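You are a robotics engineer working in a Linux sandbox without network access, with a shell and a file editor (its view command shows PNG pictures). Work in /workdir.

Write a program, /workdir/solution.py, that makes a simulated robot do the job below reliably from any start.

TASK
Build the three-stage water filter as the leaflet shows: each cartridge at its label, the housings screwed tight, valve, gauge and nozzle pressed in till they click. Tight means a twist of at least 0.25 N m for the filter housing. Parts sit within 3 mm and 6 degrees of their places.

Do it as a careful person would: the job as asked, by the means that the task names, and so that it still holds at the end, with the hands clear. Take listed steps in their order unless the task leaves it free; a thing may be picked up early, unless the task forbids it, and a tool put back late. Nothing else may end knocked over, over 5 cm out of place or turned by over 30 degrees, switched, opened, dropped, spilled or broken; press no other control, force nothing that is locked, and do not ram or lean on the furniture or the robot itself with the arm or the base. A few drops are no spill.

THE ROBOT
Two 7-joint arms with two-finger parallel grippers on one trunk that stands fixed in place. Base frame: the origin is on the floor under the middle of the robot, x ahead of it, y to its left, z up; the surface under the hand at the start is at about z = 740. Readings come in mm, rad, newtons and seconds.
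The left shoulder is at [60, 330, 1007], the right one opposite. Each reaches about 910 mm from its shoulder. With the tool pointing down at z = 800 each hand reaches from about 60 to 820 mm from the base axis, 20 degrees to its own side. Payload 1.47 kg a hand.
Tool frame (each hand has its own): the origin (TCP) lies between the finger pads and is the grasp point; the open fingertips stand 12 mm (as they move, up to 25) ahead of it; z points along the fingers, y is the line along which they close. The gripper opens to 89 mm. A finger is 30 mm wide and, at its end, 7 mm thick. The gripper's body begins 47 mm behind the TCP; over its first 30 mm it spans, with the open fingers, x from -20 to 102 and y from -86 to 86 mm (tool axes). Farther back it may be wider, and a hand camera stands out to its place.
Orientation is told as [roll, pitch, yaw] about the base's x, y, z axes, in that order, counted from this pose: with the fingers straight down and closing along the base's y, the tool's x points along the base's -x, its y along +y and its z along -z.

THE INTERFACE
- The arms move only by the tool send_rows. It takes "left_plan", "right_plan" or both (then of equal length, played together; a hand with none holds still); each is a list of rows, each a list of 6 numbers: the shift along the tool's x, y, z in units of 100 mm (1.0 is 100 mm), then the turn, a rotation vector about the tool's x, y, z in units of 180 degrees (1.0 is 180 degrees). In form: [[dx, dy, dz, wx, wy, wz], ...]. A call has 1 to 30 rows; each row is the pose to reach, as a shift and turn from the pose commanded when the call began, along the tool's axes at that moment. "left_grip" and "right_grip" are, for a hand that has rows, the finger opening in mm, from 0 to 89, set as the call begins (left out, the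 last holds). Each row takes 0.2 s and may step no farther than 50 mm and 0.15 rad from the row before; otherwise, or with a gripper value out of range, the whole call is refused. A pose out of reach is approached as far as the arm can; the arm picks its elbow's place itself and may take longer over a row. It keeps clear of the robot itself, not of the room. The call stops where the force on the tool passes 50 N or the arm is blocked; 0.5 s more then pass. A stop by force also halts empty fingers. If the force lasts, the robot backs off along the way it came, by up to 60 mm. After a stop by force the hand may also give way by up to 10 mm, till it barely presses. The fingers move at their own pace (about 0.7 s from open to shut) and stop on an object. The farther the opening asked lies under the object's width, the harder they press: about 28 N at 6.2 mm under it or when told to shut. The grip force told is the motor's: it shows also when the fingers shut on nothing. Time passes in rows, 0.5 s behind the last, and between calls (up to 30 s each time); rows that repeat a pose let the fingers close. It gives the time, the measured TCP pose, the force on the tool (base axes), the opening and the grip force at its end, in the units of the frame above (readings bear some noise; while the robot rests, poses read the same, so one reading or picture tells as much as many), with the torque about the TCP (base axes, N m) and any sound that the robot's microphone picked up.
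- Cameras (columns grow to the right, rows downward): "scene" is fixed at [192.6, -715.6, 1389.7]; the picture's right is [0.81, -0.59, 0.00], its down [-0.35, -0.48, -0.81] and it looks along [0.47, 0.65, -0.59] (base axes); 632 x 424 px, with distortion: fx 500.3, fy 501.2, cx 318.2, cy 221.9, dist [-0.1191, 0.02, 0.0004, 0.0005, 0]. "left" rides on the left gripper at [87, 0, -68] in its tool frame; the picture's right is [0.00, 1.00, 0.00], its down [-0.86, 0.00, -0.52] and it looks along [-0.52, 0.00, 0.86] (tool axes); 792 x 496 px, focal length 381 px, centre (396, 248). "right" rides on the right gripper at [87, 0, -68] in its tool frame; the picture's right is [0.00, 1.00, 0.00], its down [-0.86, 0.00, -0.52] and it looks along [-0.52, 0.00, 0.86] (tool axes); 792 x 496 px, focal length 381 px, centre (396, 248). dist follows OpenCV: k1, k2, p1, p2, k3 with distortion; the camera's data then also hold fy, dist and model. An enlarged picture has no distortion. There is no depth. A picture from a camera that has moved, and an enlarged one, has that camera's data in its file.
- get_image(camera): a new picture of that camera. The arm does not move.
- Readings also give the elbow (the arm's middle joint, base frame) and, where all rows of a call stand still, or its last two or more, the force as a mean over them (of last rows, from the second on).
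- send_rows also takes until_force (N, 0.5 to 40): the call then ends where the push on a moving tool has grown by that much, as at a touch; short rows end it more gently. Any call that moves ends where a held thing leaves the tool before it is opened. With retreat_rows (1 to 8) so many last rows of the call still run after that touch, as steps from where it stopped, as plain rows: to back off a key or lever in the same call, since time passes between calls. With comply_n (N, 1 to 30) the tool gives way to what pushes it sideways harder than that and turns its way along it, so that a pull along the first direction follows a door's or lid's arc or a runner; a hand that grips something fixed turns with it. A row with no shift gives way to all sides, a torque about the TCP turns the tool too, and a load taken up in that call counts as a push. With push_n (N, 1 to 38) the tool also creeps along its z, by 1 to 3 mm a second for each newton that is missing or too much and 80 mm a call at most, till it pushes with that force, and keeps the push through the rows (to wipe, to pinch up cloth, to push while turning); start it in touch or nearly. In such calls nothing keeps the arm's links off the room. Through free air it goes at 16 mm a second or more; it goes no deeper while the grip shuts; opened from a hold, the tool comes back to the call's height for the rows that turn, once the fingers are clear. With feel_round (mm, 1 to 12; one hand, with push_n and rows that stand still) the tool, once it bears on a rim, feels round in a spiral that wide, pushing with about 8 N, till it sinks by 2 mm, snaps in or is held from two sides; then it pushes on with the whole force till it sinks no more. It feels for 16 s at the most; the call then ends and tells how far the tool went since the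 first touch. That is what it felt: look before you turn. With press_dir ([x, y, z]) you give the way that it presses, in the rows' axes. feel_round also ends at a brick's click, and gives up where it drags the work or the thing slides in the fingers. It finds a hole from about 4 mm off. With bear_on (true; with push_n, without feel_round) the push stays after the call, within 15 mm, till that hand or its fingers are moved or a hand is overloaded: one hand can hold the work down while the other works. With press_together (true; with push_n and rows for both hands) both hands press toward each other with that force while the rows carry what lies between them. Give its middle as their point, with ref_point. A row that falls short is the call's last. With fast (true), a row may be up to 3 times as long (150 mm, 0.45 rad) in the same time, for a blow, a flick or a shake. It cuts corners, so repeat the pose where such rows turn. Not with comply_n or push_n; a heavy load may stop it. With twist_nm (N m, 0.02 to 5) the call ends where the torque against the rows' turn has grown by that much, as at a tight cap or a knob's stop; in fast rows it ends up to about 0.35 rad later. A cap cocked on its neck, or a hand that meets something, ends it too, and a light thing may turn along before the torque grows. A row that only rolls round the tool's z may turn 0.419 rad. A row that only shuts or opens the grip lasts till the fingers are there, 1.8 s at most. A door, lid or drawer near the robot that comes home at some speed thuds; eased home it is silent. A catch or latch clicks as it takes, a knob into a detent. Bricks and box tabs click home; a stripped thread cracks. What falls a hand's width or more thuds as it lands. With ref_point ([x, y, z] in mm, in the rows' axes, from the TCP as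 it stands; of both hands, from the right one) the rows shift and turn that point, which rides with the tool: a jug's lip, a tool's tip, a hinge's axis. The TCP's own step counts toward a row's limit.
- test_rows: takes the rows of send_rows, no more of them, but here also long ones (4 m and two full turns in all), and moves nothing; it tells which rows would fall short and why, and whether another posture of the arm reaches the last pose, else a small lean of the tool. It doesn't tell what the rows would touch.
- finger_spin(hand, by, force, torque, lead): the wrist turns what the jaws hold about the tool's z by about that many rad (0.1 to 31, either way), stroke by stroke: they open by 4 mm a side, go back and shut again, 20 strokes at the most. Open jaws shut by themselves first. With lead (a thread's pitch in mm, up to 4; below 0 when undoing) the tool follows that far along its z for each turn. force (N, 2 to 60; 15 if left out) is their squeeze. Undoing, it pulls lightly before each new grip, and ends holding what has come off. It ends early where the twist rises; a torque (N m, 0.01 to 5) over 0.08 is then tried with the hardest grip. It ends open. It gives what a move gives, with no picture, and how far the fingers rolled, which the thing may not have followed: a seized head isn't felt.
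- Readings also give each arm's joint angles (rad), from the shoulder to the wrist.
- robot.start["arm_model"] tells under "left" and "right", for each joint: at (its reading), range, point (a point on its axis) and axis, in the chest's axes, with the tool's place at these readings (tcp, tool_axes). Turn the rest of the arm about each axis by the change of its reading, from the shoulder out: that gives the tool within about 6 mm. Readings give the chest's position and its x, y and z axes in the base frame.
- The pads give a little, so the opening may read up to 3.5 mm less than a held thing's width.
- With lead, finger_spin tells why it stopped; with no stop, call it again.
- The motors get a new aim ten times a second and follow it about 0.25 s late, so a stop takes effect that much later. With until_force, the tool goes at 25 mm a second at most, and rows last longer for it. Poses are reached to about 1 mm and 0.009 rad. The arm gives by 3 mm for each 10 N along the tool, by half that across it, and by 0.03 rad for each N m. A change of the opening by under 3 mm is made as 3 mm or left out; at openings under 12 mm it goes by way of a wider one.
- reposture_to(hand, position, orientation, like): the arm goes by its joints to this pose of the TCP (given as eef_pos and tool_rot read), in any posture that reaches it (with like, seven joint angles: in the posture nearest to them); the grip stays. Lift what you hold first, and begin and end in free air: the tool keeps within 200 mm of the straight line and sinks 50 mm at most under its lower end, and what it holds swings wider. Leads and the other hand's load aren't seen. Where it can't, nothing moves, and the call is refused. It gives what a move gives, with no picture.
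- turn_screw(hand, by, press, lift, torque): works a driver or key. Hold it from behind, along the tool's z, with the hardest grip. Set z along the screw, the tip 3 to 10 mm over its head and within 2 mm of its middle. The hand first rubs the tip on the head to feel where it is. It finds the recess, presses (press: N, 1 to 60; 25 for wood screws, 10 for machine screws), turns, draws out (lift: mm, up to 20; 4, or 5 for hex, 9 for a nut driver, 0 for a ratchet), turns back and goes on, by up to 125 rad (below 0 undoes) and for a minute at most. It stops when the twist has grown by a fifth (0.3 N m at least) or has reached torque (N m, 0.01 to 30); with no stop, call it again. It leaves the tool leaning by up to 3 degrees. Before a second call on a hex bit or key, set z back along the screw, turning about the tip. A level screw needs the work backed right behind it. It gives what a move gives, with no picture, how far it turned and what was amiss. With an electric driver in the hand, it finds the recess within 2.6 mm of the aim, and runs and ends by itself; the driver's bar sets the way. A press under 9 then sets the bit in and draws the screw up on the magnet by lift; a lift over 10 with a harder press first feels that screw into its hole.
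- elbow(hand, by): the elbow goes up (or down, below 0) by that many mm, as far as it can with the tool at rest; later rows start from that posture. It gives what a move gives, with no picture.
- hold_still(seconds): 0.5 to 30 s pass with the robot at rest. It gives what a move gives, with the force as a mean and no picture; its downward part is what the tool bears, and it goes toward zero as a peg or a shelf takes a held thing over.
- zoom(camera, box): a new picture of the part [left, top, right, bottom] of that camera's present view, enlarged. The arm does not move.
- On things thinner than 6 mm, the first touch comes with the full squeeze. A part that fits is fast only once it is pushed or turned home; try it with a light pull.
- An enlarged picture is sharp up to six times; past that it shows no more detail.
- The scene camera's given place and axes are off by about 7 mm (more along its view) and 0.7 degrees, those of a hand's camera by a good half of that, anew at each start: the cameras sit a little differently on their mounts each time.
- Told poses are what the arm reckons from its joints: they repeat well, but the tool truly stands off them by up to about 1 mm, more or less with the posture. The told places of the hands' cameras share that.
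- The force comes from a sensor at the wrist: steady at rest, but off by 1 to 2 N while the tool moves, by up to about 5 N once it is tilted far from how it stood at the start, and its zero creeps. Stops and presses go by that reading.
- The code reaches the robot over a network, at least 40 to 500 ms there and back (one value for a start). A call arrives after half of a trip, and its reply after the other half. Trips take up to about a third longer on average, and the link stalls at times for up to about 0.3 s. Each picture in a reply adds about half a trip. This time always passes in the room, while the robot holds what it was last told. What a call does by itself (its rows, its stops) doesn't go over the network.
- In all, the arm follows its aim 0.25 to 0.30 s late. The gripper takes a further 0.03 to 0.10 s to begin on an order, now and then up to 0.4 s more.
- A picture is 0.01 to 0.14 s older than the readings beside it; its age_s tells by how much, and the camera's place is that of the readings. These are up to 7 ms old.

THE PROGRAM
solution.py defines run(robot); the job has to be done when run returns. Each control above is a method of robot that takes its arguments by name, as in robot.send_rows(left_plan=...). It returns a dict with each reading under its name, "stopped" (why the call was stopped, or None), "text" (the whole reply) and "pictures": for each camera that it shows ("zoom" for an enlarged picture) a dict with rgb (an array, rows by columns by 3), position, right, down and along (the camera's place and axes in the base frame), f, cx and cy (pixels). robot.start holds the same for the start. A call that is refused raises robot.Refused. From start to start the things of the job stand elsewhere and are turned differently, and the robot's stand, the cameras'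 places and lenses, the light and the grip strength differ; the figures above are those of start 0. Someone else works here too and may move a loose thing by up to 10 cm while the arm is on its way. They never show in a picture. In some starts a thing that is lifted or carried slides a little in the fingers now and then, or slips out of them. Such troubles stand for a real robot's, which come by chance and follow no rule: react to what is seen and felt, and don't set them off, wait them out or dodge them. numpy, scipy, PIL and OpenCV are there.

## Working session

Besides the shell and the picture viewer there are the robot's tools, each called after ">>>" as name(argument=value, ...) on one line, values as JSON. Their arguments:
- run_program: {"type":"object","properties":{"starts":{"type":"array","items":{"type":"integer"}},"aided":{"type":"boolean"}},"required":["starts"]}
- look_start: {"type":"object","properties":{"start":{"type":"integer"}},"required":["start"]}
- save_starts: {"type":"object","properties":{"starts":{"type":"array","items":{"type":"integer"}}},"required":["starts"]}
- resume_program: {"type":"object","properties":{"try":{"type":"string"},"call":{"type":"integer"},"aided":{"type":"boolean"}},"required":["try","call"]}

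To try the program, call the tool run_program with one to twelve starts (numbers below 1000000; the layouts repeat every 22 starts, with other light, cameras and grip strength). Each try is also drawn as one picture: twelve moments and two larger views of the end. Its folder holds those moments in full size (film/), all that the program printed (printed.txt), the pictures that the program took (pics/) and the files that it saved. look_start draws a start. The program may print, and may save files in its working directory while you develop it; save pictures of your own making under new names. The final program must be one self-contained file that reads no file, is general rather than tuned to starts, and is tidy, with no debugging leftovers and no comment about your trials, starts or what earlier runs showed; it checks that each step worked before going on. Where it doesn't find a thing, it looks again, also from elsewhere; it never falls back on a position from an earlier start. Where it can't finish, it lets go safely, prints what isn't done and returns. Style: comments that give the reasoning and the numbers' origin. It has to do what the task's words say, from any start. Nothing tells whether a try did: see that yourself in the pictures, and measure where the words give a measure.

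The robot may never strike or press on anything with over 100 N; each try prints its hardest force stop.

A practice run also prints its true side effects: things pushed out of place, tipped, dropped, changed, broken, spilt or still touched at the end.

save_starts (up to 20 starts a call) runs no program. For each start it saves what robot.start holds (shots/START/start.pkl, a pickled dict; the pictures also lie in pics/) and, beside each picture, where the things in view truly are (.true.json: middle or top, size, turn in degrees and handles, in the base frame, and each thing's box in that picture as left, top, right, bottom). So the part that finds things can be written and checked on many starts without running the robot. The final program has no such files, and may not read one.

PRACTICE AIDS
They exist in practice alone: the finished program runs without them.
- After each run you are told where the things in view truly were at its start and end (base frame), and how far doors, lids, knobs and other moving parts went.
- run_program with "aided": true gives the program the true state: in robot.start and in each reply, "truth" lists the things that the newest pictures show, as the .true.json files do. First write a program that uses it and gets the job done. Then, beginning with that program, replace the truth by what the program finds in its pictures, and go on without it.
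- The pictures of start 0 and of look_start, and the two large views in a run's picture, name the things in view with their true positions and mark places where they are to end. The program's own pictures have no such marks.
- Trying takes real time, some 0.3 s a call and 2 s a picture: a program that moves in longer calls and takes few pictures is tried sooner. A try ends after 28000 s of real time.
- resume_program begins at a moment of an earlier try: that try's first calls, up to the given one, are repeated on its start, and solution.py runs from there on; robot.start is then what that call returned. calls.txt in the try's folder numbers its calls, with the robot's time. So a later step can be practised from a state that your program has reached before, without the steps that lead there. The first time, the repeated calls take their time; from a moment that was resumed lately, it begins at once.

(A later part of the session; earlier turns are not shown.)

```bash
cd /workdir; sed -n 1,420p src/p7_job.py
```

```text
# ---------------------------------------------------------------------------
# Keeping track of the things, and getting about among them.
# ---------------------------------------------------------------------------

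# What there is to find. Those things come first that hide or hold others.
STANDS = [HOLDER, FITTING_BLOCK, TUBE_BLOCK]
STOCK = [LEAFLET, *STANDS, *[RING] * 3, *CARTRIDGES.values(), *[HOUSING] * 3, VALVE, GAUGE, NOZZLE, *[TUBE] * 3]
IN_REACH = (150, -1050), (1150, 1050)
OVER_LEAFLET = 1020.0  # the leaflet is the tallest thing; its top stands at 1004
SURE, DOUBTFUL = 0.2, 0.12  # things have a merit of 0.25 to 0.7 where they are, and near 0 elsewhere


def viewpoint(eye, yaw, lean):
    """The tool pose that puts its camera at `eye`. At a lean of 31 degrees that looks straight down."""
    attitude = turn(z=rad(yaw)) @ pose(TOOL_DOWN) @ turn(y=rad(lean))
    return shift(*eye) @ attitude @ shift(*-CAMERA[:3, 3])


def backed(stance):
    return stance.tool @ shift(z=-stance.back)


class Bench:
    """The table with what is known to be on it, and the two arms."""

    def __init__(self, robot):
        self.arms = [Arm(robot, "left"), Arm(robot, "right")]
        self.things = []
        self.room = Room(self.arms, self.things, OVER_LEAFLET)
        self.manifold = self.table = None
        self.slid = {kind: np.zeros(3) for kind in STANDS}  # how far the hands have moved these

    def all_of(self, kind):
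        return [thing for thing in self.things if thing.kind is kind]

    def clicks(self):
        return sum(arm.clicks for arm in self.arms)

    # --- getting about ---

    def go(self, arm, tool, joints=None):
        """Takes an arm to a pose: straight if that is near, else up, across and down."""
        (joints,), _ = arm.chain.solve(tool, joints)
        if not self.room.straight(arm, tool, joints):
            self.rise(arm)
            for stop in self.room.route(arm, self.room.clear_above(arm, tool, joints)[1]):
                arm.swing(stop)
        arm.line(tool)

    def rise(self, arm):
        arm.line(self.room.clear_above(arm, arm.aim, arm.joints)[0])

    def park(self, *arms):
        for arm in arms:
            if apart(arm.pose, parking(arm)) > 20:
                self.go(arm, parking(arm))

    def use(self, arm):
        """Only one arm at a time is over the table."""
        self.park(*(other for other in self.arms if other is not arm))

    def hover(self, stance, height=HOVER):
        arm = stance.arm
        self.use(arm)
        arm.grip(stance.opening)
        self.go(arm, raised(backed(stance), height), stance.joints)

    def withdraw(self, stance):
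        """Lets go of what the hand holds, and leaves it by the planned way."""
        arm = stance.arm
        arm.load = None
        arm.grip(stance.opening)
        if stance.back:
            arm.line(arm.aim @ shift(z=-stance.back), 8)
        arm.line(raised(arm.aim, HOVER), 10)

    # --- looking ---

    def pictures_from(self, arm, tools):
        """Pictures from those of some poses that an arm can take safely."""
        views = []
        for tool in tools:
            joints, good = arm.chain.solve(tool)
            if good[0] and (self.room.clearance(arm, tool, joints)[:, 0] > (AMPLE - 5, -5)).all():
                self.use(arm)
                try:
                    self.go(arm, tool)
                except Refusal:
                    continue
                if not arm.load and arm.opening < WIDEST - 5:
                    arm.grip(WIDEST)
                views.append(arm.picture())
        return views

    def overview(self, aside=0.0):
        """Eight pictures from 460 mm above the table, which show each place in reach at least twice."""
        return [view for arm in self.arms for view in self.pictures_from(arm, [
            viewpoint((x - abs(aside), arm.side * y + aside, 1200), 180, 31)
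            for x, y in ((480, 560), (780, 520), (780, 170), (480, 170))])]

    def look_round(self, arm, spot, distance, count):
        """Pictures of a spot, from sides that differ as much as the arm allows."""
        tools = [viewpoint(spot, yaw, lean) @ CAMERA @ shift(z=-distance) @ inverse(CAMERA)
                 for lean in (45, 0, 60, 20) for yaw in range(180, 540, 30)]
        joints, good = arm.chain.solve(tools)
        good &= (self.room.clearance(arm, tools, joints).T > (AMPLE - 5, -5)).all(1)
        tools, chosen = [tool for tool, fine in zip(tools, good) if fine], []
        while tools and len(chosen) < count:
            chosen.append(max(tools, key=lambda tool: min((apart(tool @ CAMERA, other @ CAMERA) for other in chosen), default=0)))
        return self.pictures_from(arm, sorted(chosen, key=lambda tool: wrap(yaw_of(tool))))

    def working_arm(self):
        return max(self.arms, key=lambda arm: apart(arm.pose, parking(arm)))

    def nearest_arm(self, spot):
        return min(self.arms, key=lambda arm: np.linalg.norm(arm.chain.shoulder - spot))

    def survey(self):
        """Finds the manifold, calibrates both cameras on it, and then finds all the rest."""
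        for arm in self.arms:
            arm.mounting = np.eye(4)
            arm.line(raised(arm.aim, max(0, OVER_LEAFLET + 90 - arm.pose[2, 3])))
        views, self.room.cruise = [], OVER_LEAFLET
        for aside in (0, 70, -70):
            self.things.clear()
            views = views[-8:] + self.overview(aside)
            self.table = Plan(views, [], *IN_REACH).table()
            for kind in (MANIFOLD, LEAFLET):
                worth, thing = Plan(views, self.things, *IN_REACH).search(kind, self.table)
                self.things += [thing] if worth > DOUBTFUL else []
            if len(self.things) == 2:
                break
        else:
            raise Trouble("the manifold and the leaflet are not to be seen")
        self.manifold, leaflet = self.things
        self.manifold.fitted, self.room.cruise = True, CRUISE
        middle = apply(self.manifold.pose, (0, 0, DECK))
        close = [view for arm in self.arms[::-1] for view in self.look_round(arm, middle + (0, 50 * arm.side, 0), 270, 4)]
        calibrate(self.arms, self.manifold, views + close)
        if merit(self.manifold, close, ()) < SURE:
            raise Trouble("the views of the manifold do not agree")
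        self.things.remove(leaflet)  # it is found anew, now that the cameras are known
        self.take_stock(views, *IN_REACH)
        for aside in (70, -70):
            if self.missing():
                self.take_stock(self.overview(aside), *IN_REACH)
        return close

    def missing(self):
        return list((collections.Counter(STOCK) - collections.Counter(thing.kind for thing in self.things)).elements())

    def take_stock(self, views, low, high, fallen=False):
        """Forgets the things that new pictures show to be gone, and looks for all that are missing.
        A poor match is looked at from nearer by."""
        for thing in list(self.things):
            inside = (low < thing.middle[:2]).all() and (thing.middle[:2] < high).all()
            if inside and not thing.fitted and self.gone(thing, views):
                self.things.remove(thing)
        for kind in self.missing():
            worth, thing = Plan(views, self.things, low, high).search(kind, self.table, fallen)
            if DOUBTFUL / 2 < worth < 1.4 * SURE:
                views = views + self.look_round(self.nearest_arm(thing.middle), thing.middle, 260, 3)
                worth, thing = Plan(views, self.things, low, high).search(kind, self.table, fallen)
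            if worth > SURE:
                self.things.append(thing)

    def gone(self, thing, views, doubt=3.0):
        """Whether pictures show that a thing is not where it was. If it is there, its pose is refined."""
        others = [other for other in self.things if other is not thing]
        some = thing.skin[::len(thing.kind.skin) // 30]
        views = best_views(thing, [view for view in views if view.sees(some, others).mean() > 0.4], others) if views else []
        if not views:
            return False
        found = Thing(thing.kind, thing.pose)
        fit(found, views, others, (doubt, doubt, 0, 0, 0, doubt / max(thing.kind.radius, 40)))
        if merit(found, views, others) < DOUBTFUL:
            return True
        thing.pose = found.pose
        return False

    def search_near(self, spot):
        """Looks for what is missing: round a spot first, and then all over the table."""
        spot = np.array([*spot[:2], TABLE])
        self.take_stock(self.look_round(self.nearest_arm(spot), spot, 360, 4), spot[:2] - 260, spot[:2] + 260, True)
        if self.missing():
            self.take_stock(self.overview(), *IN_REACH, True)


# ---------------------------------------------------------------------------
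# Handling single things.
# ---------------------------------------------------------------------------

# The way of a fingertip that cocks a ring: its distance from the peg's axis, and its height. It comes
# down beside the ring, slides up the post below it, goes in over the peg, and lets the ring down.
COCKING = [(34, 80), (34, 45), (34, 13), (25, 13.5), (24.6, 15.3), (24.3, 17), (24, 19), (23, 21), (21.5, 22),
           (19.5, 22.7), (19.5, 22.7), (22, 23.5), (25, 25), (28, 26), (31, 28)]
COCKING_OPENING = 66  # the other finger stays clear of the ring


class Hands(Bench):
    """Picking things up and setting them down."""

    def picks(self, thing, anyhow=False):
        """The ways to take a part so that it can be fitted, or else to take a thing anyhow."""
        if thing.kind is not RING:
            return self.room.picks(thing, itertools.chain(rod_grips(thing) if thing.kind not in STANDS else (),
                                                          loose_grips(thing) if anyhow else ()))
        peg, side = self.peg_under(thing), self.raised_side(thing)
        sides = [(0, spin[:3, 0]) for spin in ROUND[::2]] if side is None else [(0, side)]
        if self.needs_cocking(thing):  # best where it overhangs most, and the hand can roll
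            sides = [(ramp((peg - thing.middle) @ side, 0.5, 2) + min(self.cocking_ways(thing, side, ring_attitude(side)))[0], side)
                     for _, side in sides]
        return self.room.picks(thing, ring_grips(thing, sides, TABLE if peg is None else peg[2]))

    def holder_of(self, ring):
        return next((holder for holder in self.all_of(HOLDER) if holder.distance(ring.middle) < 8), None)

    def peg_under(self, ring):
        """The top of the holder's post or the manifold's boss that a ring lies on, if any."""
        pegs = [apply(holder.pose, (x, 0, PEG_TOP)) for holder in self.all_of(HOLDER) for x in POSTS]
        pegs += [apply(self.manifold.pose, (x, 0, BOSS_TOP)) for x in BOSSES]
        return next((peg for peg in pegs if np.linalg.norm(peg - ring.middle) < 22), None)

    def raised_side(self, ring):
        """The side at which a ring stands up, if it does. Round a peg it can lie flat only within 2.1 mm
        of the middle; riding on the peg, it is farther off by 0.8 mm for each degree of its tilt."""
        peg, slope = self.peg_under(ring), -ring.pose[:3, 2] * (1, 1, 0)
        evidence = 30 * slope if peg is None else 45 * slope + (peg - ring.middle) * (1, 1, 0)
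        return unit(evidence) if np.linalg.norm(evidence) > 4 else None

    def needs_cocking(self, thing):
        return thing.kind is RING and self.holder_of(thing) and self.raised_side(thing) is None

    def cocking_ways(self, ring, side, attitude):
        """The tool's ways for cocking a ring, each with its cost. Rolled outward, the pad gets under
        the ring's overhang like a ramp; upright, it lifts by friction alone."""
        foot, room = self.peg_under(ring) - PEG_TOP * UP, self.room.without(self.holder_of(ring))
        points, needs = probe(COCKING_OPENING)
        for roll in (20, 10, 0):
            hand = turn(*rad(roll) * np.cross(UP, side)) @ ring_tool(np.zeros(3), side, attitude, COCKING_OPENING)
            way = [shift(*foot + reach * side + height * UP) @ hand for reach, height in COCKING]
            cramped = room.gaps(np.array([apply(tool, points) for tool in way]), needs, ring)[0].min() < 0
            yield (20 - roll) / 15 + 3 * cramped, way

    def come_to(self, thing, plan):
        """Hovers over a thing, ready to grip it. It or a neighbour may have been moved since they were
        last seen. One picture can mislead in the hand's shadow, so it only calls for a closer look."""
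        for _ in range(3):
            move = plan()
            if not move:
                raise Trouble(f"there is no way to move the {thing.kind.name}")
            self.hover(move.pick)
            view, before = move.pick.arm.picture(), thing.pose
            for other in [other for other in self.things if not other.fitted and apart(other.pose, before) < 200]:
                if self.gone(other, [view]) and not other.doubted:
                    other.doubted = True
                    raise Trouble(f"the {other.kind.name} seems not to be where it was")
            change = thing.pose @ inverse(before)
            if np.linalg.norm(apply(change, move.pick.tool[:3, 3]) - move.pick.tool[:3, 3]) < 3:
                return move._replace(pick=move.pick._replace(tool=change @ move.pick.tool))
        raise Trouble(f"the {thing.kind.name} does not keep still")

    def reach_in(self, stance):
        """Goes from the hover to the grip, stopping at any touch."""
        arm = stance.arm
        arm.line(raised(backed(stance), arm.aim[2, 3] - backed(stance)[2, 3]))
        for tool in (backed(stance), stance.tool) if stance.back else (stance.tool,):
            if arm.touch(tool, 5, 2.5) and apart(arm.pose, tool) > 2.5:
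                raise Trouble("the fingers met something on their way")
        arm.settle(stance.tool)

    @staticmethod
    def close_on(arm, thing, held, least, most):
        """Shuts the fingers, which have to stop between two openings."""
        arm.grip(0)
        if not least < arm.opening < most:
            raise Trouble(f"the fingers did not close on the {thing.kind.name}", None if thing.fitted else thing)
        arm.load, arm.held = thing, held

    def grasp(self, thing, plan):
        """Takes hold of a thing as `plan` says, and returns that move."""
        move = self.come_to(thing, plan)
        arm = move.pick.arm
        if thing.kind is RING:
            for attempt in itertools.count():
                if not self.needs_cocking(thing):
                    break
                if attempt == 3:
                    raise Trouble("the seal ring does not come up")
                self.cock(thing, move.pick)
                move = self.come_to(thing, plan)
                arm = move.pick.arm
            self.reach_in(move.pick)
            # The ring is 4 mm high, so the fingertips have to be right down; yet they must not drag.
            if arm.touch(raised(arm.aim, -7), 2, 0.6):
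                arm.follow([raised(arm.aim, 0.5)])
            self.close_on(arm, thing, inverse(arm.pose) @ thing.pose, 2.5, 16)
        else:
            # The pads' give hides up to 3.5 mm, and a part may roll to a narrower side.
            self.reach_in(move.pick)
            self.close_on(arm, thing, move.grip.held, 5 if move.grip.swing else max(5, move.grip.width - 10), move.grip.width + 6)
        return move

    def take(self, thing, plan):
        """Picks a thing up, and returns the arm."""
        arm = self.grasp(thing, plan).pick.arm
        if arm.touch(raised(arm.aim, 30), 14, 3):
            raise Trouble(f"the {thing.kind.name} is stuck")
        return arm

    def slide(self, stand, plan):
        """Slides a block or the holder along the table: what is not lifted can't be dropped."""
        move = self.grasp(stand, plan)
        arm, before = move.pick.arm, stand.middle
        arm.touch(raised(move.put.tool, arm.aim[2, 3] + 0.5 - move.put.tool[2, 3]), 10, 3)
        self.slid[stand.kind] += stand.middle - before
        self.withdraw(move.put)
        self.gone(stand, [arm.picture()], 5)

    def cock(self, ring, stance):
        """A ring lies too close round its peg for a finger to get inside. So one finger pushes its
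        wall inward and upward, till that side rides on top of the peg."""
        arm = stance.arm
        side = unit(stance.tool[:3, 1] * (1, 1, 0))
        side *= np.sign(side @ (stance.tool[:3, 3] - ring.middle))
        ways = list(self.cocking_ways(ring, side, pose(stance.tool[:3, :3])))
        way = next((way for _, way in sorted(ways) if arm.chain.solve(way, stance.joints)[1].all()), ways[-1][1])
        arm.grip(COCKING_OPENING)
        arm.line(way[0])
        self.reach_in(stance._replace(tool=way[2], back=0))
        arm.line(way[3], 3)
        arm.follow(way[4:])
        arm.line(way[0], 12)
        view = arm.picture()
        self.gone(self.holder_of(ring), [view], 4)
        ring.pose = shift(*self.peg_under(ring) - 4 * side - 1.5 * UP) @ turn(*rad(4) * np.cross(side, UP))
        fit(ring, [view], self.things, (4, 4, 1, 0.04, 0.04, 0))

    def measure_load(self, arm, view, felt=False):
        """Finds how a part really sits in the fingers. They keep it in their middle plane, but in
        that plane it may have slid or swung. These look much alike, unless the height of its end has
        just been `felt`. A ring may tip about the line along which it is held.
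        Each guess is a slide, a doubt, and a handicap for how unlikely it is."""
        thing, axis = arm.load, arm.load.pose[:3, 2]
        if thing.kind is RING:
            frame = arm.pose @ shift(z=fingertip(arm.opening))
            guesses = [(0, (1.5, 1, 1, 0.08, 0.04, 0), 0), (0, (4, 1.5, 3, 0.3, 0.15, 0), 0.06)]
        else:
            sideways = unit(np.cross(arm.pose[:3, 1], axis))
            pads = apply(arm.pose, (0, 0, fingertip(arm.opening) - PAD))
            frame = pose(np.column_stack([sideways, np.cross(axis, sideways), axis]),
                         thing.pose[:3, 3] + axis * (axis @ (pads - thing.pose[:3, 3])))
            spin = thing.kind.one_sided
            firm, loose = (0.8, 0.6, 1.2, 0.008, 0.02, 0.2 * spin), (2.5, 0.6, 2.5, 0.008, 0.1, 0.3 * spin)
            guesses = [(slide, firm, 0.03 * bool(slide)) for slide in range(-18, 7, 3)]
            guesses += [(slide, loose, 0.14) for slide in range(-15, 6, 5)]
            if felt:
                guesses = [(0, np.multiply(loose, (1, 1, 0.2, 1, 1, 1)), 0)]
        others = [other for other in self.things if other is not thing]
        usual, tried = len(support(thing, [view], others)), []
        for slide, doubt, handicap in guesses:
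            guess = Thing(thing.kind, shift(*slide * axis) @ thing.pose)
            fit(guess, [view], others, doubt, frame)
            # Summed, not averaged: a guess that explains more of the part's length is the better one.
            tried.append(((support(guess, [view], others) - 0.3).sum() - handicap * usual, guess.pose))
        thing.pose = max(tried, key=lambda entry: entry[0])[1]
        arm.held = inverse(arm.pose) @ thing.pose

    @staticmethod
    def present_grip(arm):
        """The grip by which the load is aimed. A ring counts as lying flat at the height of the
        fingertips, as it falls flat when it is let go."""
        if arm.load.kind is not RING:
            return Grip(0, arm.pose, arm.held, arm.opening + 1)
        tips = apply(arm.pose, [(x, 0, fingertip(arm.opening)) for x in (-PAD, PAD)])[:, 2].min()
        return Grip(0, arm.pose, inverse(arm.pose) @ shift(*arm.load.middle[:2], tips), 6)

    def put(self, arm, goals, rise=HOVER):
        """The stance in which an arm's load gets to one of some poses."""
        stance = self.room.put(arm, arm.load, self.present_grip(arm), goals, rise)
        if not stance:
            raise Trouble(f"the {arm.load.kind.name} is held so that it can't be set down")
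        return stance

    def table_poses(self, thing):
        """Groups of poses in which a thing could rest on the free table, with room all round for a
        hand. Its present attitude comes first, and the places that both arms reach best."""
        spots = np.array([(x, y, TABLE + 10.0) for x in range(340, 700, 20) for y in range(-400, 401, 20)
                          if cv2.pointPolygonTest(self.table, (x, y), True) > 60])
        room = np.min([other.distance(spots) for other in self.things if other is not thing], 0)
        costs, chosen = 3 * ramp(room, 130, 50) + np.hypot(spots[:, 0] - 460, spots[:, 1] / 1.5) / 150, []
        for i in np.argsort(costs):
            if room[i] > 55 and all(np.linalg.norm(spots[i] - spot) > 110 for spot in chosen):
                chosen.append(spots[i])
        rests = [rest for rest, _ in thing.kind.rests if rest[2, 2] > -0.5 and apply(rest, thing.kind.fine)[:, 2].min() < 1]
        if thing.kind is RING:
            rests = [shift(z=3)]
        elif abs(thing.pose[2, 2]) < 0.25:
            rests.insert(0, shift(*-thing.middle[:2], -apply(thing.pose, thing.kind.fine)[:, 2].min()) @ thing.pose)
        for rest, spot in itertools.product(rests, chosen[:3]):
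            yield [shift(*spot[:2], TABLE) @ spin @ rest for spin in ROUND[::2]]

    def set_down(self, arm, goals):
        """Sets the load down gently on the table, and sees where it has come to rest."""
        thing, stance = arm.load, self.put(arm, goals)
        self.go(arm, raised(stance.tool, 40), stance.joints)
        arm.touch(raised(arm.aim, TABLE - 8 - thing.skin[:, 2].min()), 3)
        arm.follow([raised(arm.aim, 0.5)])
        thing.pose = arm.pose @ self.present_grip(arm).held
        self.withdraw(stance)
        thing.pose = raised(thing.pose, TABLE - apply(thing.pose, thing.kind.fine)[:, 2].min())
        if self.gone(thing, [arm.picture()], 6):
            raise Trouble(f"the {thing.kind.name} has rolled away", thing)

    def from_above(self, thing, tips, width, turning=0.0):
        """The easiest stance of a hand along a standing part's axis, with the fingertips `tips` mm over
        that part's foot, from which the wrist can turn it by some angle. A spout has to lie along the pads."""
        grips = [grip_at(0, thing.pose @ shift(z=tips + PAD) @ spin @ pose(TOOL_DOWN), width, thing.pose)
```

```bash
cd /workdir; sed -n 420,850p src/p7_job.py
```

```text
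        grips = [grip_at(0, thing.pose @ shift(z=tips + PAD) @ spin @ pose(TOOL_DOWN), width, thing.pose)
                 for spin in ROUND[::12 if thing.kind is NOZZLE else 1]]
        stances = [self.room.stance(strain + 0.2 * (apart(arm.pose, parking(arm)) < 20), arm, grips[i].tool, joints, thing, thing.pose, width)
                   for arm in self.arms for strain, i, joints in self.room.reachable(arm, [grip.tool for grip in grips], 45)
                   if arm.chain.can_roll(joints, turning)]
        if not any(stances):
            raise Trouble(f"no hand gets at the {thing.kind.name} from above")
        return min(filter(None, stances), key=lambda stance: stance.cost)

    def set_fingers_on(self, thing, opening):
        """Sets the fingertips lightly on top of a standing part. Returns the arm and how high the part's foot is."""
        top = thing.kind.top
        stance = self.from_above(thing, top + 6, opening)._replace(opening=opening, back=0)
        arm = stance.arm
        self.hover(stance, 15)
        arm.touch(raised(stance.tool, -20), 3)
        return arm, arm.pose[2, 3] - fingertip(opening) - top


# ---------------------------------------------------------------------------
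# The job.
# ---------------------------------------------------------------------------

TIGHT = 0.45     # N m: the 0.25 asked for, and room for the thread's friction and the sensor's error
HARDEST = 47.0   # N: push fits take up to 45, and the robot stops at 50
SEALED = 5.0     # mm over its home: here a fitting has passed its seal, stands firm and meets its catch
# For each fitting: the fingertips' height and its width where it is held from above.
TOP_GRIPS = {VALVE: (55, 12), GAUGE: (32, 38), NOZZLE: (49, 8)}
ATTEMPTS = 8


class Place:
    """Where a part belongs. Over the manifold's foot, its lower end meets what guides it at the
    height `entry`, is let go at `rest`, and ends at `home`."""

    def __init__(self, kind, frame, entry, rest, home):
        self.kind, self.frame, self.entry, self.rest, self.home = kind, frame, entry, rest, home
        self.thing, self.done = None, False
        self.clicks = 0  # how many had been heard before the part was put in
        self.goals = [(0, raised(frame, rest) @ spin) for spin in ROUND]
        self.rise = max(entry - rest + 28, HOVER)


def upright(where):
    """The attitude nearest to a pose's in which its z axis points up."""
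    axis = np.cross(where[:3, 2], UP)
    return turn(*unit(axis) * tilt_of(where)) @ pose(where[:3, :3])


class Job(Hands):
    def __init__(self, robot):
        super().__init__(robot)
        self.places = []
        self.lost = []  # where things were last seen

    def lay_out(self, views):
        """The places in the leaflet's order. Each cartridge has the colour of its label."""
        def at(x, y=0.0, facing=0.0):
            return self.manifold.pose @ shift(x, y) @ turn(z=rad(facing))

        def share(label, colour):
            points = apply(self.manifold.pose, label.skin(3))
            return sum(view.sample(view.colours[colour], view.project(points)[0])[view.sees(points, self.things)].sum(dtype=float)
                       for view in views)

        colours = max(itertools.permutations(CARTRIDGES), key=lambda order: np.prod([1 + share(*pair) for pair in zip(LABELS, order)]))
        tube_top = DECK + 88
        self.places = [
            *(Place(RING, at(x), BOSS_TOP, BOSS_TOP + 3, DECK) for x in BOSSES),
            *(Place(TUBE, at(x), BOSS_TOP, DECK, DECK) for x in BOSSES),
            *(Place(CARTRIDGES[colour], at(x), tube_top, BOSS_TOP, BOSS_TOP) for x, colour in zip(BOSSES, colours)),
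            *(Place(HOUSING, at(x), tube_top, BOSS_TOP - 3, DECK + RING_HEIGHT) for x in BOSSES),
            *(Place(kind, at(*port, facing), PORT_TOP, PORT_TOP - STEM + SEALED, PORT_TOP - STEM)
              for kind, port, facing in ((VALVE, VALVE_PORT, -90), (GAUGE, GAUGE_PORT, 0), (NOZZLE, NOZZLE_PORT, 0)))]

    # --- getting a part into a hand ---

    def direct(self, thing, place, room=None, limit=DEAREST):
        """The move straight to a place. A ring that leans steeply has to be laid flat first."""
        if thing.kind is RING and tilt_of(thing.pose) > rad(22):
            return None
        return (room or self.room).move(thing, self.picks(thing), place.goals, place.rise, limit)

    def move_to(self, thing, goals, picks, limit=DEAREST):
        """Takes a thing to one of some poses, if that can be done."""
        def plan():
            return self.room.move(thing, self.picks(thing, True), goals, HOVER, limit)

        if not goals or not self.room.move(thing, picks, goals, HOVER, limit):
            return False
        if thing.kind in STANDS:
            self.slide(thing, plan)
        else:
            self.set_down(self.take(thing, plan), goals)
        return True

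    def bring_near(self, thing, place, room):
        """Takes a part to a stopover on the table if that makes its way easier. Says whether it has a way then."""
        direct = self.direct(thing, place, room)
        if direct and direct.cost < CHEAP:
            return True
        picks = self.picks(thing, True)
        for poses in itertools.islice(self.table_poses(thing), 9 if self.room.first_pick(thing, picks) else 0):
            alike = abs(poses[0][2, 2]) > 0.5 and not thing.kind.one_sided
            onward = [self.direct(Thing(thing.kind, where), place, room.without(thing), CHEAP) for where in poses[:1 if alike else None]]
            goals = [(move.cost / 2, where) for move, where in zip(itertools.cycle(onward), poses) if move]
            if self.move_to(thing, goals, picks, direct.cost if direct else DEAREST):
                return True
        return bool(direct)

    def make_room(self, thing):
        """Moves a neighbour away from a part that no hand gets at, best one that alone is to blame.
        Another part is set aside. A stand has to stay within 5 cm of its place, so it is slid by 4 at most."""
        picks = self.picks(thing, True)
        near = [other for other in self.things if other is not thing and not other.fitted and other.kind is not LEAFLET
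                and other.distance(thing.skin).min() < 70 and not (other.kind is RING and self.holder_of(other))]
        for other in sorted(near, key=lambda other: (not self.room.without(other).first_pick(thing, picks), other.distance(thing.middle))):
            if other.kind in STANDS:
                goals = []
                for spin in ROUND[::3]:
                    way = [shift(*share * (38 * spin[:3, 0] - self.slid[other.kind])) @ other.pose for share in (0.3, 0.6, 1)]
                    pick = self.room.free(other, way) and self.room.without(other, Thing(other.kind, way[-1])).first_pick(thing, picks)
                    goals += [(pick.cost, way[-1])] if pick else []
            else:
                goals = [(i, where) for i, poses in enumerate(self.table_poses(other)) for where in poses]
            if self.move_to(other, goals, self.picks(other, True)):
                return True
        return False

    def find_way(self, thing, place, room):
        for _ in range(3):
            if self.bring_near(thing, place, room):
                return
            if not self.make_room(thing):
                break
        raise Trouble(f"no hand gets at the {thing.kind.name}")

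    def prepare(self):
        """The housings will bar the way to fittings that lie behind the manifold, so those are fetched
        beforehand. The gauge goes first, as it topples at a touch; then those that need no room made."""
        built = [Thing(HOUSING, raised(place.frame, place.home)) for place in self.places if place.kind is HOUSING]

        def room():
            return Room(self.arms, built + [thing for thing in self.things if thing.kind in (MANIFOLD, LEAFLET, *STANDS, *TOP_GRIPS)])

        places = sorted((place for place in self.places if place.kind in TOP_GRIPS), key=lambda place: place.kind is not GAUGE)
        for place in [place for place in places if not self.bring_near(self.loose(place)[0], place, room())]:
            self.find_way(self.loose(place)[0], place, room())

    def loose(self, place):
        """The parts that there are for a place. One that lies on the manifold is in the way, so it comes first."""
        things = [thing for thing in self.all_of(place.kind) if not thing.fitted]
        if not things:
            raise Trouble(f"no {place.kind.name} is to be seen")
        return [thing for thing in things if self.manifold.distance(thing.skin).min() < 3 and thing.skin[:, 2].min() > TABLE + 5] or things

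    def fetch(self, place):
        """Takes the handiest part for a place, and returns the arm."""
        loose = self.loose(place)
        thing = min(loose, key=lambda thing: getattr(self.direct(thing, place), "cost", DEAREST)) if len(loose) > 1 else loose[0]
        self.find_way(thing, place, self.room)
        return self.take(thing, lambda: self.direct(thing, place))

    # --- fitting it ---

    def mouth(self, place, view):
        """Where a part's lower end has to enter, as seen in the same picture as the part: so the
        errors of the arm and the camera cancel. A core tube may lean in its bore."""
        manifold = Thing(MANIFOLD, self.manifold.pose)
        fit(manifold, [view], [thing for thing in self.things if thing is not self.manifold], (0.8, 0.8, 0.5, 0, 0, 0))
        foot = manifold.pose @ inverse(self.manifold.pose) @ place.frame
        if place.kind in CARTRIDGES.values():
            tube = min(self.all_of(TUBE), key=lambda tube: apart(tube.pose, foot))
            tube.pose = raised(foot, DECK)
            fit(tube, [view], self.things, (0.3, 0.3, 0.3, 0.015, 0.015, 0), raised(foot, BOSS_TOP - 7))
            return apply(tube.pose, (0, 0, place.entry - DECK)), foot[:3, 3]
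        return apply(foot, (0, 0, place.entry)), foot[:3, 3]

    def aim(self, arm, place, felt):
        """Holds the load upright just over its place. Returns the stance, the mouth and the foot of that
        place, and the tool's pose for the load's lower end at the origin. The load is measured from
        24 mm up: lower down, the mouth's rim would be taken for its own."""
        thing = arm.load
        goals = place.goals
        for gap in (36, 16, 16) if thing.kind is RING else (24, 24, 24):
            stance = self.put(arm, goals, place.rise)
            self.go(arm, raised(stance.tool, place.entry - place.rest + gap), stance.joints)
            view = arm.picture()
            self.measure_load(arm, view, felt)
            if thing.kind is RING and tilt_of(thing.pose) > rad(25):
                raise Trouble("the seal ring hangs askew")
            mouth, foot = self.mouth(place, view)
            held = self.present_grip(arm).held
            now = arm.pose @ held
            goals = [(3 * twisted(spin, np.eye(4)), shift(*foot + place.rest * UP) @ upright(now) @ spin) for spin in ROUND]
            if gap < 36 and tilt_of(now) < rad(3) and np.linalg.norm((now[:3, 3] - mouth)[:2]) < 4:
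                break
        tool = upright(now) @ inverse(held)
        arm.settle(shift(*mouth + 14 * UP) @ tool)  # still clear, if the load has slid since
        return stance, mouth, foot, tool

    def insert(self, arm, place):
        """Aims the load at its place, lowers it by feel, and lets it go."""
        thing, place.clicks = arm.load, self.clicks()
        for attempt in range(3):
            stance, mouth, foot, tool = self.aim(arm, place, attempt > 0)
            rest = foot + place.rest * UP
            if thing.kind is RING:
                # The inner finger comes to rest on the boss, and from there the ring falls round it.
                arm.touch(shift(*mouth - 3 * UP) @ tool, 2, 0.8)
                break
            # A fitting meets its seal 4 mm down. Other parts may seem up to 12 mm higher than they are, after a slide.
            aimed = mouth[2] - 3.5 if thing.kind in TOP_GRIPS else rest[2]
            self.lower(arm, aimed, [shift(*point) @ tool for point in (mouth - 5 * UP, rest - 4 * UP)])
            if thing.pose[2, 3] < min(mouth[2] - 1.5, aimed + 12):
                break
            # What holds it up is a rim, which tells how high its end truly is.
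            rim = min((mouth[2], foot[2] + BOSS_TOP), key=lambda height: abs(height - thing.pose[2, 3]))
            arm.held = inverse(arm.pose) @ raised(thing.pose, rim - thing.pose[2, 3])
            arm.line(raised(arm.aim, mouth[2] + 24 - rim), 8)
        else:
            raise Trouble(f"the {thing.kind.name} does not go into its place")
        if thing.kind in TOP_GRIPS:
            self.push_past_seal(arm, rest)
        unsure = thing.kind in (TUBE, *CARTRIDGES.values()) and abs(thing.pose[2, 3] - rest[2]) > 2.5
        arm.follow([raised(arm.aim, 0.5)])
        self.withdraw(stance)
        if thing.kind not in TOP_GRIPS:
            self.see_in_place(thing, place, arm.picture(), place.home if thing.kind is RING else place.rest)
        if unsure:
            self.feel_in_place(thing, place)
        place.thing, thing.fitted = thing, True

    @staticmethod
    def lower(arm, height, way):
        """Lowers the load till it rests. Where a rim holds it up, the hand feels round for the hole:
        gently, or the part would swing in the fingers."""
        for tool in way:
            if arm.touch(tool, 3.5):
                break
        before = math.inf
        while height + 1.8 < arm.load.pose[2, 3] < before - 1.5:
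            before = arm.load.pose[2, 3]
            arm.follow([arm.aim] * 2, push_n=5, feel_round=4, press_dir=(-arm.aim[2, :3]).tolist())
            if arm.load.pose[2, 3] > height:
                arm.follow([raised(arm.aim, 1)])
                arm.touch(raised(arm.aim, height - 4 - arm.load.pose[2, 3]), 3.5)

    def push_past_seal(self, arm, foot):
        """Sets a fitting upright in the mouth of its port, and pushes it in so far that it stands alone."""
        self.measure_load(arm, arm.picture())
        now = arm.load.pose
        if tilt_of(now) > rad(2):
            arm.line(shift(*foot[:2], now[2, 3] + 0.5) @ upright(now) @ inverse(arm.held), 1)
        # The fingers begin to slide along it at about 22 N.
        arm.press(24, now[2, 3] - foot[2] - 1.2)

    def see_in_place(self, thing, place, view, height):
        """Makes sure that a round part stands at its place."""
        others = [other for other in self.things if other is not thing]
        seat = raised(place.frame, height)
        seated = Thing(thing.kind, seat)
        fit(seated, [view], others, (0.8, 0.8, 1, 0.02, 0.02, 0), seat)
        worth = merit(seated, [view], others)
        if thing.kind is RING:
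            cocked = [Thing(RING, seat @ way @ shift(3, 0, 7.5) @ turn(y=rad(16))) for way in ROUND[::3]]
            for guess in cocked:
                fit(guess, [view], others, (3, 3, 1, 0.06, 0.06, 0))
            guess = max(cocked, key=lambda guess: merit(guess, [view], others))
            if merit(guess, [view], others) > worth + 0.03 and tilt_of(guess.pose) > rad(8):
                thing.pose = guess.pose
                raise Trouble("the seal ring lies cocked on its boss")
        if worth < DOUBTFUL:
            raise Trouble(f"the {thing.kind.name} is not at its place", thing)
        thing.pose = seat

    def feel_in_place(self, thing, place):
        """Makes sure by touch that a part is down. A core tube is the highest thing at its boss, so
        for a cartridge the fingers come down on either side of it."""
        arm, foot = self.set_fingers_on(thing, 22 * (thing.kind in CARTRIDGES.values()))
        arm.line(raised(arm.aim, HOVER))
        thing.pose = raised(place.frame, foot - TABLE)
        if abs(foot - TABLE - place.home) > 2.5:
            fit(thing, [arm.picture()], self.things, (3, 3, 0, 0, 0, 0))
            raise Trouble(f"the {thing.kind.name} is not down in its place", None if foot > TABLE + place.home else thing)

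    def tighten(self, place):
        """Screws a housing down on its ring, and feels that it is down. The thread's pitch is 3 mm."""
        thing = place.thing
        stance = self.from_above(thing, 76, 54)
        arm = stance.arm
        self.hover(stance, 40)
        self.reach_in(stance)
        tight = any("torque" in arm.call("finger_spin", None, hand=arm.name, by=22, force=20, torque=TIGHT, lead=3)
                    for _ in range(2))
        self.withdraw(stance)
        self.feel_in_place(thing, place)
        if not tight:
            raise Trouble("the housing does not come tight")

    def inspect(self, place):
        """Finds how deep a fitting stands in its port, how it leans and which way it faces."""
        thing = place.thing
        others = [other for other in self.things if other is not thing]
        views = self.look_round(self.working_arm(), apply(place.frame, (0, 0, 75)), 230, 3)
        seat = raised(place.frame, place.rest)
        guesses = [Thing(thing.kind, raised(seat, height) @ spin) for height in (-4, 3)
                   for spin in (ROUND[::2] if thing.kind.one_sided else ROUND[:1])]
        for doubt, keep in (((0.4, 0.4, 2.5, 0.03, 0.03, 0.15), 4), ((0.3, 0.3, 1, 0.02, 0.02, 0.07), 1)):
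            for guess in guesses:
                fit(guess, views, others, doubt, seat, rough=keep > 1)
            guesses = sorted(guesses, key=lambda guess: -merit(guess, views, others))[:keep]
        if merit(guesses[0], views, others) < DOUBTFUL:
            raise Trouble(f"the {thing.kind.name} is not in its port", thing)
        thing.pose = guesses[0].pose
        if thing.kind is GAUGE:
            thing.pose = thing.pose @ turn(z=dial_turn(thing, views))

    def seat(self, place):
        """Turns a fitting the way the leaflet shows, and presses it home. That takes more than the
        grip can pass on, so the fingertips bear on the shoulder of valve or nozzle, or on the gauge's rim."""
        thing = place.thing
        for attempt in range(6):
            self.inspect(place)
            error = wrap(yaw_of(place.frame) - yaw_of(thing.pose))
            height = thing.pose[2, 3] - TABLE
            # The gauge meets its catch only 1 mm over its home, so the height alone proves nothing.
            # Without a click, a part is home only if the hardest push has thrice failed to move it.
            home = height < place.home + SEALED / 2 and (self.clicks() > place.clicks or attempt > 2)
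            if home and abs(error) < rad(2.5 + attempt / 2):
                return
            error = np.clip(error, -2.4, 2.4)  # the wrist's range always has room for this much
            tips, width = TOP_GRIPS[thing.kind]
            stance = self.from_above(thing, tips, width, error)
            arm = stance.arm
            self.hover(stance, 45)
            self.reach_in(stance)
            self.close_on(arm, thing, inverse(stance.tool) @ thing.pose, width - 4, width + 4)
            arm.settle(shift(*place.frame[:2, 3], TABLE + height) @ turn(z=yaw_of(thing.pose) + error) @ inverse(arm.held))
            if not home and thing.kind is not GAUGE:
                arm.press(HARDEST, 20)
            self.withdraw(stance)
            if not home and thing.kind is GAUGE:
                arm, _ = self.set_fingers_on(thing, 26)
                arm.press(HARDEST - 3, 20)
                arm.line(raised(arm.aim, 20))
        raise Trouble(f"the {thing.kind.name} does not go home")

    def fill(self, place):
        if not place.thing:
            arm = next((arm for arm in self.arms if arm.load), None) or self.fetch(place)
            self.insert(arm, place)
        if place.kind is HOUSING:
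            self.tighten(place)
        elif place.kind in TOP_GRIPS:
            self.seat(place)
        place.done = True

    # --- when something goes wrong ---

    def free_hand(self, arm):
        """Leaves an arm empty and above the things."""
        if arm.load and not arm.load.fitted:
            self.rise(arm)
            # If the fingers are in the way, it has to drop the last bit.
            self.set_down(arm, [(i + drop, raised(where, drop)) for i, poses in enumerate(self.table_poses(arm.load))
                                for where in poses for drop in (0, 12, 24, 48)])
        arm.load = None
        if apart(arm.pose, parking(arm)) > 20:
            arm.grip(arm.opening + 14)
            self.rise(arm)

    def recover(self):
        """Frees the hands, and looks where the trouble was."""
        spot = self.lost.pop() if self.lost else self.working_arm().pose[:3, 3]
        for arm in self.arms:
            self.free_hand(arm)
        self.search_near(spot)

    def persist(self, step, *arguments):
        """Does a step. After trouble it recovers and tries anew."""
        for attempt in range(ATTEMPTS):
            try:
                if attempt and self.places:
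                    self.recover()
                return step(*arguments)
            except Trouble as trouble:
                print(f"Trying again, as {trouble}.")
                if trouble.lost:
                    self.things.remove(trouble.lost)
                    self.lost.append(trouble.lost.middle)
                    for place in self.places:
                        if place.thing is trouble.lost:
                            place.thing, place.done = None, False
        raise Trouble(f"{ATTEMPTS} attempts have failed")

    def build(self):
        self.lay_out(self.persist(self.survey))
        for place in self.places:
            if place is self.places[3]:
                self.persist(self.prepare)
            self.persist(self.fill, place)

    def leave(self):
        """Sets down whatever is still held, and takes the hands away."""
        for arm in self.arms:
            try:
                self.free_hand(arm)
                self.park(arm)
            except Trouble as trouble:
                print(f"The {arm.name} arm stays where it is, as {trouble}.")


def run(robot):
    job = Job(robot)
    try:
        job.build()
    except Trouble as trouble:
        undone = [place.kind.name for place in job.places if not place.done] or ["all parts"]
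        print(f"Giving up, as {trouble}. Not fitted: {', '.join(undone)}.")
    job.leave()
```

```bash
cd /workdir; cat dev/shim.py dev/build.py dev/lg.sh dev/pv.py; ls runs/046_start2; grep -n "inspect\|seat" runs/046_start2/log.txt | head -40
```

```text
# ======================= development shim =======================
import pickle, time, sys, traceback
np.set_printoptions(precision=1, suppress=True, linewidth=200)
KINDS = {k.name: k for k in [MANIFOLD, *STOCK]}
class Dev:
    calls = 0; pics = []; job = None; truth = {}; pending = None; t = 0; depth = 0
def log(*a): print('  ' * Dev.depth + ' '.join(str(x) for x in a))
def snap():
    return [(t.kind.name, t.pose.copy(), t.fitted) for t in Dev.job.things]
def flush():
    if Dev.pending is not None:
        Dev.pending['after'] = snap(); Dev.pending = None
def err(thing):
    T = Dev.truth.get(thing.kind.name) or []
    if not T: return ''
    c = min(T, key=lambda x: np.linalg.norm(np.array(x['centre']) - thing.middle))
    return f"err {thing.middle - np.array(c['centre'])} tilt {math.degrees(tilt_of(thing.pose)):.0f}/{c['tilt']} yaw {math.degrees(yaw_of(thing.pose)):.0f}/{c['yaw']}"
class Proxy:
    def __init__(s, r):
        s._r = r; s.Refused = r.Refused; s.start = dict(r.start)
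    def __getattr__(s, name):
        def f(**kw):
            flush()
            try: rep = getattr(s._r, name)(**kw)
            except s._r.Refused as e:
                Dev.calls += 1; log('#', Dev.calls, name, 'REFUSED', str(e)[:200]); raise
            Dev.calls += 1; Dev.t = rep.get('time', Dev.t)
            h = kw.get('hand') or kw.get('camera') or ('left' if 'left_plan' in kw else 'right')
            if name == 'get_image':
                Dev.truth = {}
                for t in rep.get('truth') or []: Dev.truth.setdefault(t['name'], []).append(t)
                a = [a for a in Dev.job.arms if a.name == h][0]; p = dict(rep['pictures'][h]); p['rgb'] = cv2.imencode('.png', p['rgb'])[1]
                Dev.pending = dict(call=Dev.calls, pic=p, arm=h, pose=a.pose.copy(), opening=a.opening, mounting=a.mounting.copy(), before=snap(), truth=rep.get('truth'), where=sys._getframe(2).f_code.co_name, load=a.load and Dev.job.things.index(a.load))
                Dev.pics.append(Dev.pending); log('#', Dev.calls, 'picture', len(Dev.pics) - 1, h, Dev.pending['where'])
            else:
                opt = {k: (round(v, 2) if isinstance(v, float) else v) for k, v in kw.items() if k not in ('left_plan', 'right_plan', 'hand', 'position', 'orientation', 'like', 'press_dir')}
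                extra = [l for l in rep['text'].split('\n') if l and not l.startswith(('stops so', 'left_', 'right_', 'chest', 'time', 'left joints', 'right joints', 'stopped'))]
                log('#', Dev.calls, f'{Dev.t:.0f}s', h[0].upper(), name[:4], len(kw.get(h + '_plan', '')) or '', opt or '', np.array(rep[h + '_eef_pos']), 'F', np.array(rep[h + '_wrist_force']), 'Tz', rep[h + '_ft_torque'][2], 'w', rep[h + '_grip_width'], (rep['stopped'] or '')[:230], extra or '')
            return rep
        return f
def traced(cls, name, say):
    old = cls.__dict__[name]; static = isinstance(old, staticmethod); old = old.__func__ if static else old
    def new(*a, **k):
        log('>', name, *[x.kind.name for x in a if isinstance(x, (Thing, Place))]); Dev.depth += 1
        try: r = old(*a, **k)
        finally: Dev.depth -= 1
        if say: log('<', name, say(r, *a))
        return r
    setattr(cls, name, staticmethod(new) if static else new)
def lean_of(T): return round(math.degrees(math.acos(min(1, -T[2, 2]))))
def mv(m): return m and f'{m.pick.arm.name} lean {lean_of(m.pick.tool)}/{lean_of(m.put.tool)} cost {m.cost:.1f} w {m.grip.width:.0f} s {math.degrees(m.grip.swing):.0f} o {m.pick.opening:.0f} back {m.pick.back}/{m.put.back}'
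traced(Hands, 'come_to', lambda r, s, t, p: f'{mv(r)} {err(t)}')
traced(Hands, 'cock', lambda r, s, t, *a: f'off {t.middle - s.peg_under(t) if s.peg_under(t) is not None else None} {err(t)}')
traced(Hands, 'measure_load', lambda r, s, a, v, *x: f'{a.load.pose[:3,3]} share {edge_share(a.load,[v],s.things) or 0:.2f} {err(a.load)}')
traced(Job, 'mouth', lambda r, s, p, v: f'{r[0] - p.frame[:3,3]}')
traced(Job, 'see_in_place', lambda r, s, t, p, v, h: f'merit {merit(t,[v],s.things):.2f} {err(t)}')
traced(Bench, 'take_stock', lambda r, s, *a: f'missing {[k.name for k in s.missing()]}')
traced(Hands, 'set_fingers_on', lambda r, *a: f'{r[1] - TABLE:.1f}')
traced(Job, 'inspect', lambda r, s, p: f'foot {p.thing.pose[2,3]:.1f} {err(p.thing)}')
traced(Arm, 'press', None)
for c, n in ((Job, 'insert'), (Job, 'lower'), (Job, 'tighten'), (Job, 'seat'), (Job, 'recover'), (Hands, 'set_down'), (Hands, 'take'), (Job, 'prepare'), (Job, 'make_room'), (Hands, 'slide'), (Job, 'feel_in_place')): traced(c, n, None)
_gone = Bench.gone
def gone(s, thing, views, *a):
    before = thing.middle; r = _gone(s, thing, views, *a); d = np.linalg.norm(thing.middle - before)
    if r or d > 1.5: log('gone?', thing.kind.name, r, f'moved {d:.1f}', err(thing))
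    return r
Bench.gone = gone
def save_state(j, tag):
    st = dict(things=snap(), table=j.table, mount=[a.mounting for a in j.arms], model=j.arms[0].robot.start['arm_model'], call=Dev.calls,
              places=[(p.kind.name, p.frame, p.entry, p.rest, p.home, j.things.index(p.thing) if p.thing in j.things else None, p.done) for p in j.places])
    pickle.dump(st, open(f'state{Dev.calls}.pkl', 'wb')); print(f'== {tag} call {Dev.calls} t {Dev.t:.0f} cpu {time.process_time():.0f}')
_persist = Job.persist
def persist(s, step, *a):
    if a and isinstance(a[0], Place) and a[0].done: return
    if s.places: save_state(s, ''.join(f' {s.places.index(p)} {p.kind.name}' for p in a if isinstance(p, Place)))
    if a and isinstance(a[0], Place) and s.places.index(a[0]) >= UNTIL: raise KeyboardInterrupt
    return _persist(s, step, *a)
Job.persist = persist
_init = Job.__init__
def init(s, robot):
    _init(s, robot); Dev.job = s
    if RESUME:
        st = pickle.load(open(RESUME, 'rb')); Dev.calls = st['call']
        for k, p, f in st['things']: t = Thing(KINDS[k], p); t.fitted = f; s.things.append(t)
        s.manifold, s.table, s.room.cruise = s.things[0], st['table'], CRUISE
        for a, m in zip(s.arms, st['mount']): a.mounting = m
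        for k, fr, e, r, h, i, d in st['places']:
            p = Place(KINDS[k], fr, e, r, h); p.thing, p.done = None if i is None else s.things[i], d; s.places.append(p)
        s.survey = lambda: None; s.lay_out = lambda v: None
        if s.places[3].done: s.prepare = lambda: None
Job.__init__ = init
_run = run
def run(robot):
    r = Proxy(robot)
    if RESUME: r.start['arm_model'] = pickle.load(open(RESUME, 'rb'))['model']
    out = sys.stdout; f = open('log.txt', 'w')
    class Tee:
        def write(s, x):
            f.write(x); f.flush()
            if x.startswith(('Trying', 'Giving', 'Not ', 'Traceback', 'END')): out.write(f'[{Dev.calls}] ' + x + '\n')
        def flush(s): pass
    sys.stdout = Tee()
    try: _run(r)
    except KeyboardInterrupt: pass
    except Exception: print(traceback.format_exc())
    finally:
        print(f'END calls {Dev.calls} t {Dev.t:.0f} cpu {time.process_time():.0f} pics {len(Dev.pics)}'); sys.stdout = out; flush(); pickle.dump(Dev.pics, open('pics.pkl', 'wb'))
import sys,glob
a=dict(x.split('=') for x in sys.argv[1:] if '=' in x)
s=''.join(open(p).read() for p in sorted(glob.glob('/workdir/src/p*.py')))
if 'final' not in sys.argv:
    res=a.get('resume')
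    if res and ':' in res:
        r,c=res.split(':'); res=glob.glob(f'/workdir/runs/{r}*/state{c}.pkl')[0]
    s+=f"\nRESUME={res!r}\nUNTIL={a.get('until',99)}\n"+open('/workdir/dev/shim.py').read()
    if 'exp' in a: s+=open(f"/workdir/dev/{a['exp']}.py").read()+"\nJob.build=experiment\n"
compile(s,'solution.py','exec'); open('/workdir/solution.py','w').write(s); print(len(s.split('\n')),'lines')
#!/bin/bash
# lg.sh run from to : compact log between call numbers
awk -v a=$2 -v b=$3 '{ if (match($0,/# [0-9]+ /)) n=substr($0,RSTART+2,RLENGTH-3)+0; if (n>=a && n<=b) print }' /workdir/runs/$1*/log.txt | sed -E "s/stopped in row [0-9]+ \((left|right) hand\): the force on the tool changed.*/TOUCH/; s/; the commanded pose.*//; s/'until_force'/u/; s/'(left|right)_grip'/g/; s/ +/ /g; s/ Tz -?0\.0[0-4]? / /" | grep -v -E "${4:-repo|pictures_from}" | cut -c1-260
"""pv.py run idx[:zoom] ... : overlays of the beliefs after each picture"""
exec(open('/workdir/dev/lib.py').read())
KINDS={k.name:k for k in [MANIFOLD,*STOCK]}
def pics(run): return pickle.load(open(glob.glob(f'/workdir/runs/{run}*/pics.pkl')[0],'rb'))
def view_of(P,mounting=None):
    a=FakeArm(P['arm']); a.pose,a.opening,a.mounting=P['pose'],P['opening'],P['mounting'] if mounting is None else mounting; p=dict(P['pic']); p['rgb']=cv2.imdecode(p['rgb'],1)
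    v=View(p,a); v.rgb=p['rgb']; return v
def things_of(P,key='after'):
    out=[]
    for k,p,f in P.get(key) or P['before']: t=Thing(KINDS[k],p); t.fitted=f; out.append(t)
    return out
if __name__=='__main__':
    L=pics(sys.argv[1]); ims=[]; raw='raw' in sys.argv; lab=[a for a in sys.argv[2:] if a!='raw']
    for a in lab:
        P=L[int(a.split(':')[0])]; v=view_of(P); T=[] if raw else things_of(P)
        if ':' in a:
            z=int(a.split(':')[1]); im=draw(v,T,None,z); cx,cy=(int(x) for x in (a.split(':')[2:] or (396,300)))
            im=im[max(0,cy*z-248):cy*z+248,max(0,cx*z-396):cx*z+396]
        else: im=draw(v,T)
        ims.append(im)
    sheet(ims,'/workdir/v/a.png',cols=2,labels=lab)
calls.txt
film
film.png
log.txt
pics
pics.pkl
printed.txt
solution.py
state101.pkl
state140.pkl
state175.pkl
state234.pkl
state255.pkl
state275.pkl
state295.pkl
state317.pkl
state339.pkl
state359.pkl
state401.pkl
state435.pkl
state477.pkl
state544.pkl
state58.pkl
state631.pkl
731:> seat inlet valve
732:  > inspect inlet valve
742:  < inspect foot 778.0 err [ 0.9 -0.5 -0. ] tilt 1/0 yaw 33/123.0
762:  > inspect inlet valve
772:  < inspect foot 771.7 err [ 1.  -1.2 -0.3] tilt 1/0 yaw 177/-101.0
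813:> seat pressure gauge
814:  > inspect pressure gauge
825:  < inspect foot 772.9 err [ 0.6 -0.4 -0.1] tilt 1/0 yaw -68/-67.0
852:  > inspect pressure gauge
864:  < inspect foot 771.7 err [ 0.5 -0.2 -0.3] tilt 1/0 yaw -86/-88.0
873:  > inspect pressure gauge
884:  < inspect foot 772.2 err [ 0.7 -0.4  0.2] tilt 1/0 yaw -89/-91.0
935:> seat outlet nozzle
936:  > inspect outlet nozzle
947:  < inspect foot 778.4 err [-0.1 -1.   0.8] tilt 1/2 yaw 47/59.0
968:  > inspect outlet nozzle
977:  < inspect foot 772.2 err [ 0.4  0.  -0.8] tilt 2/3 yaw -92/-91.0
```

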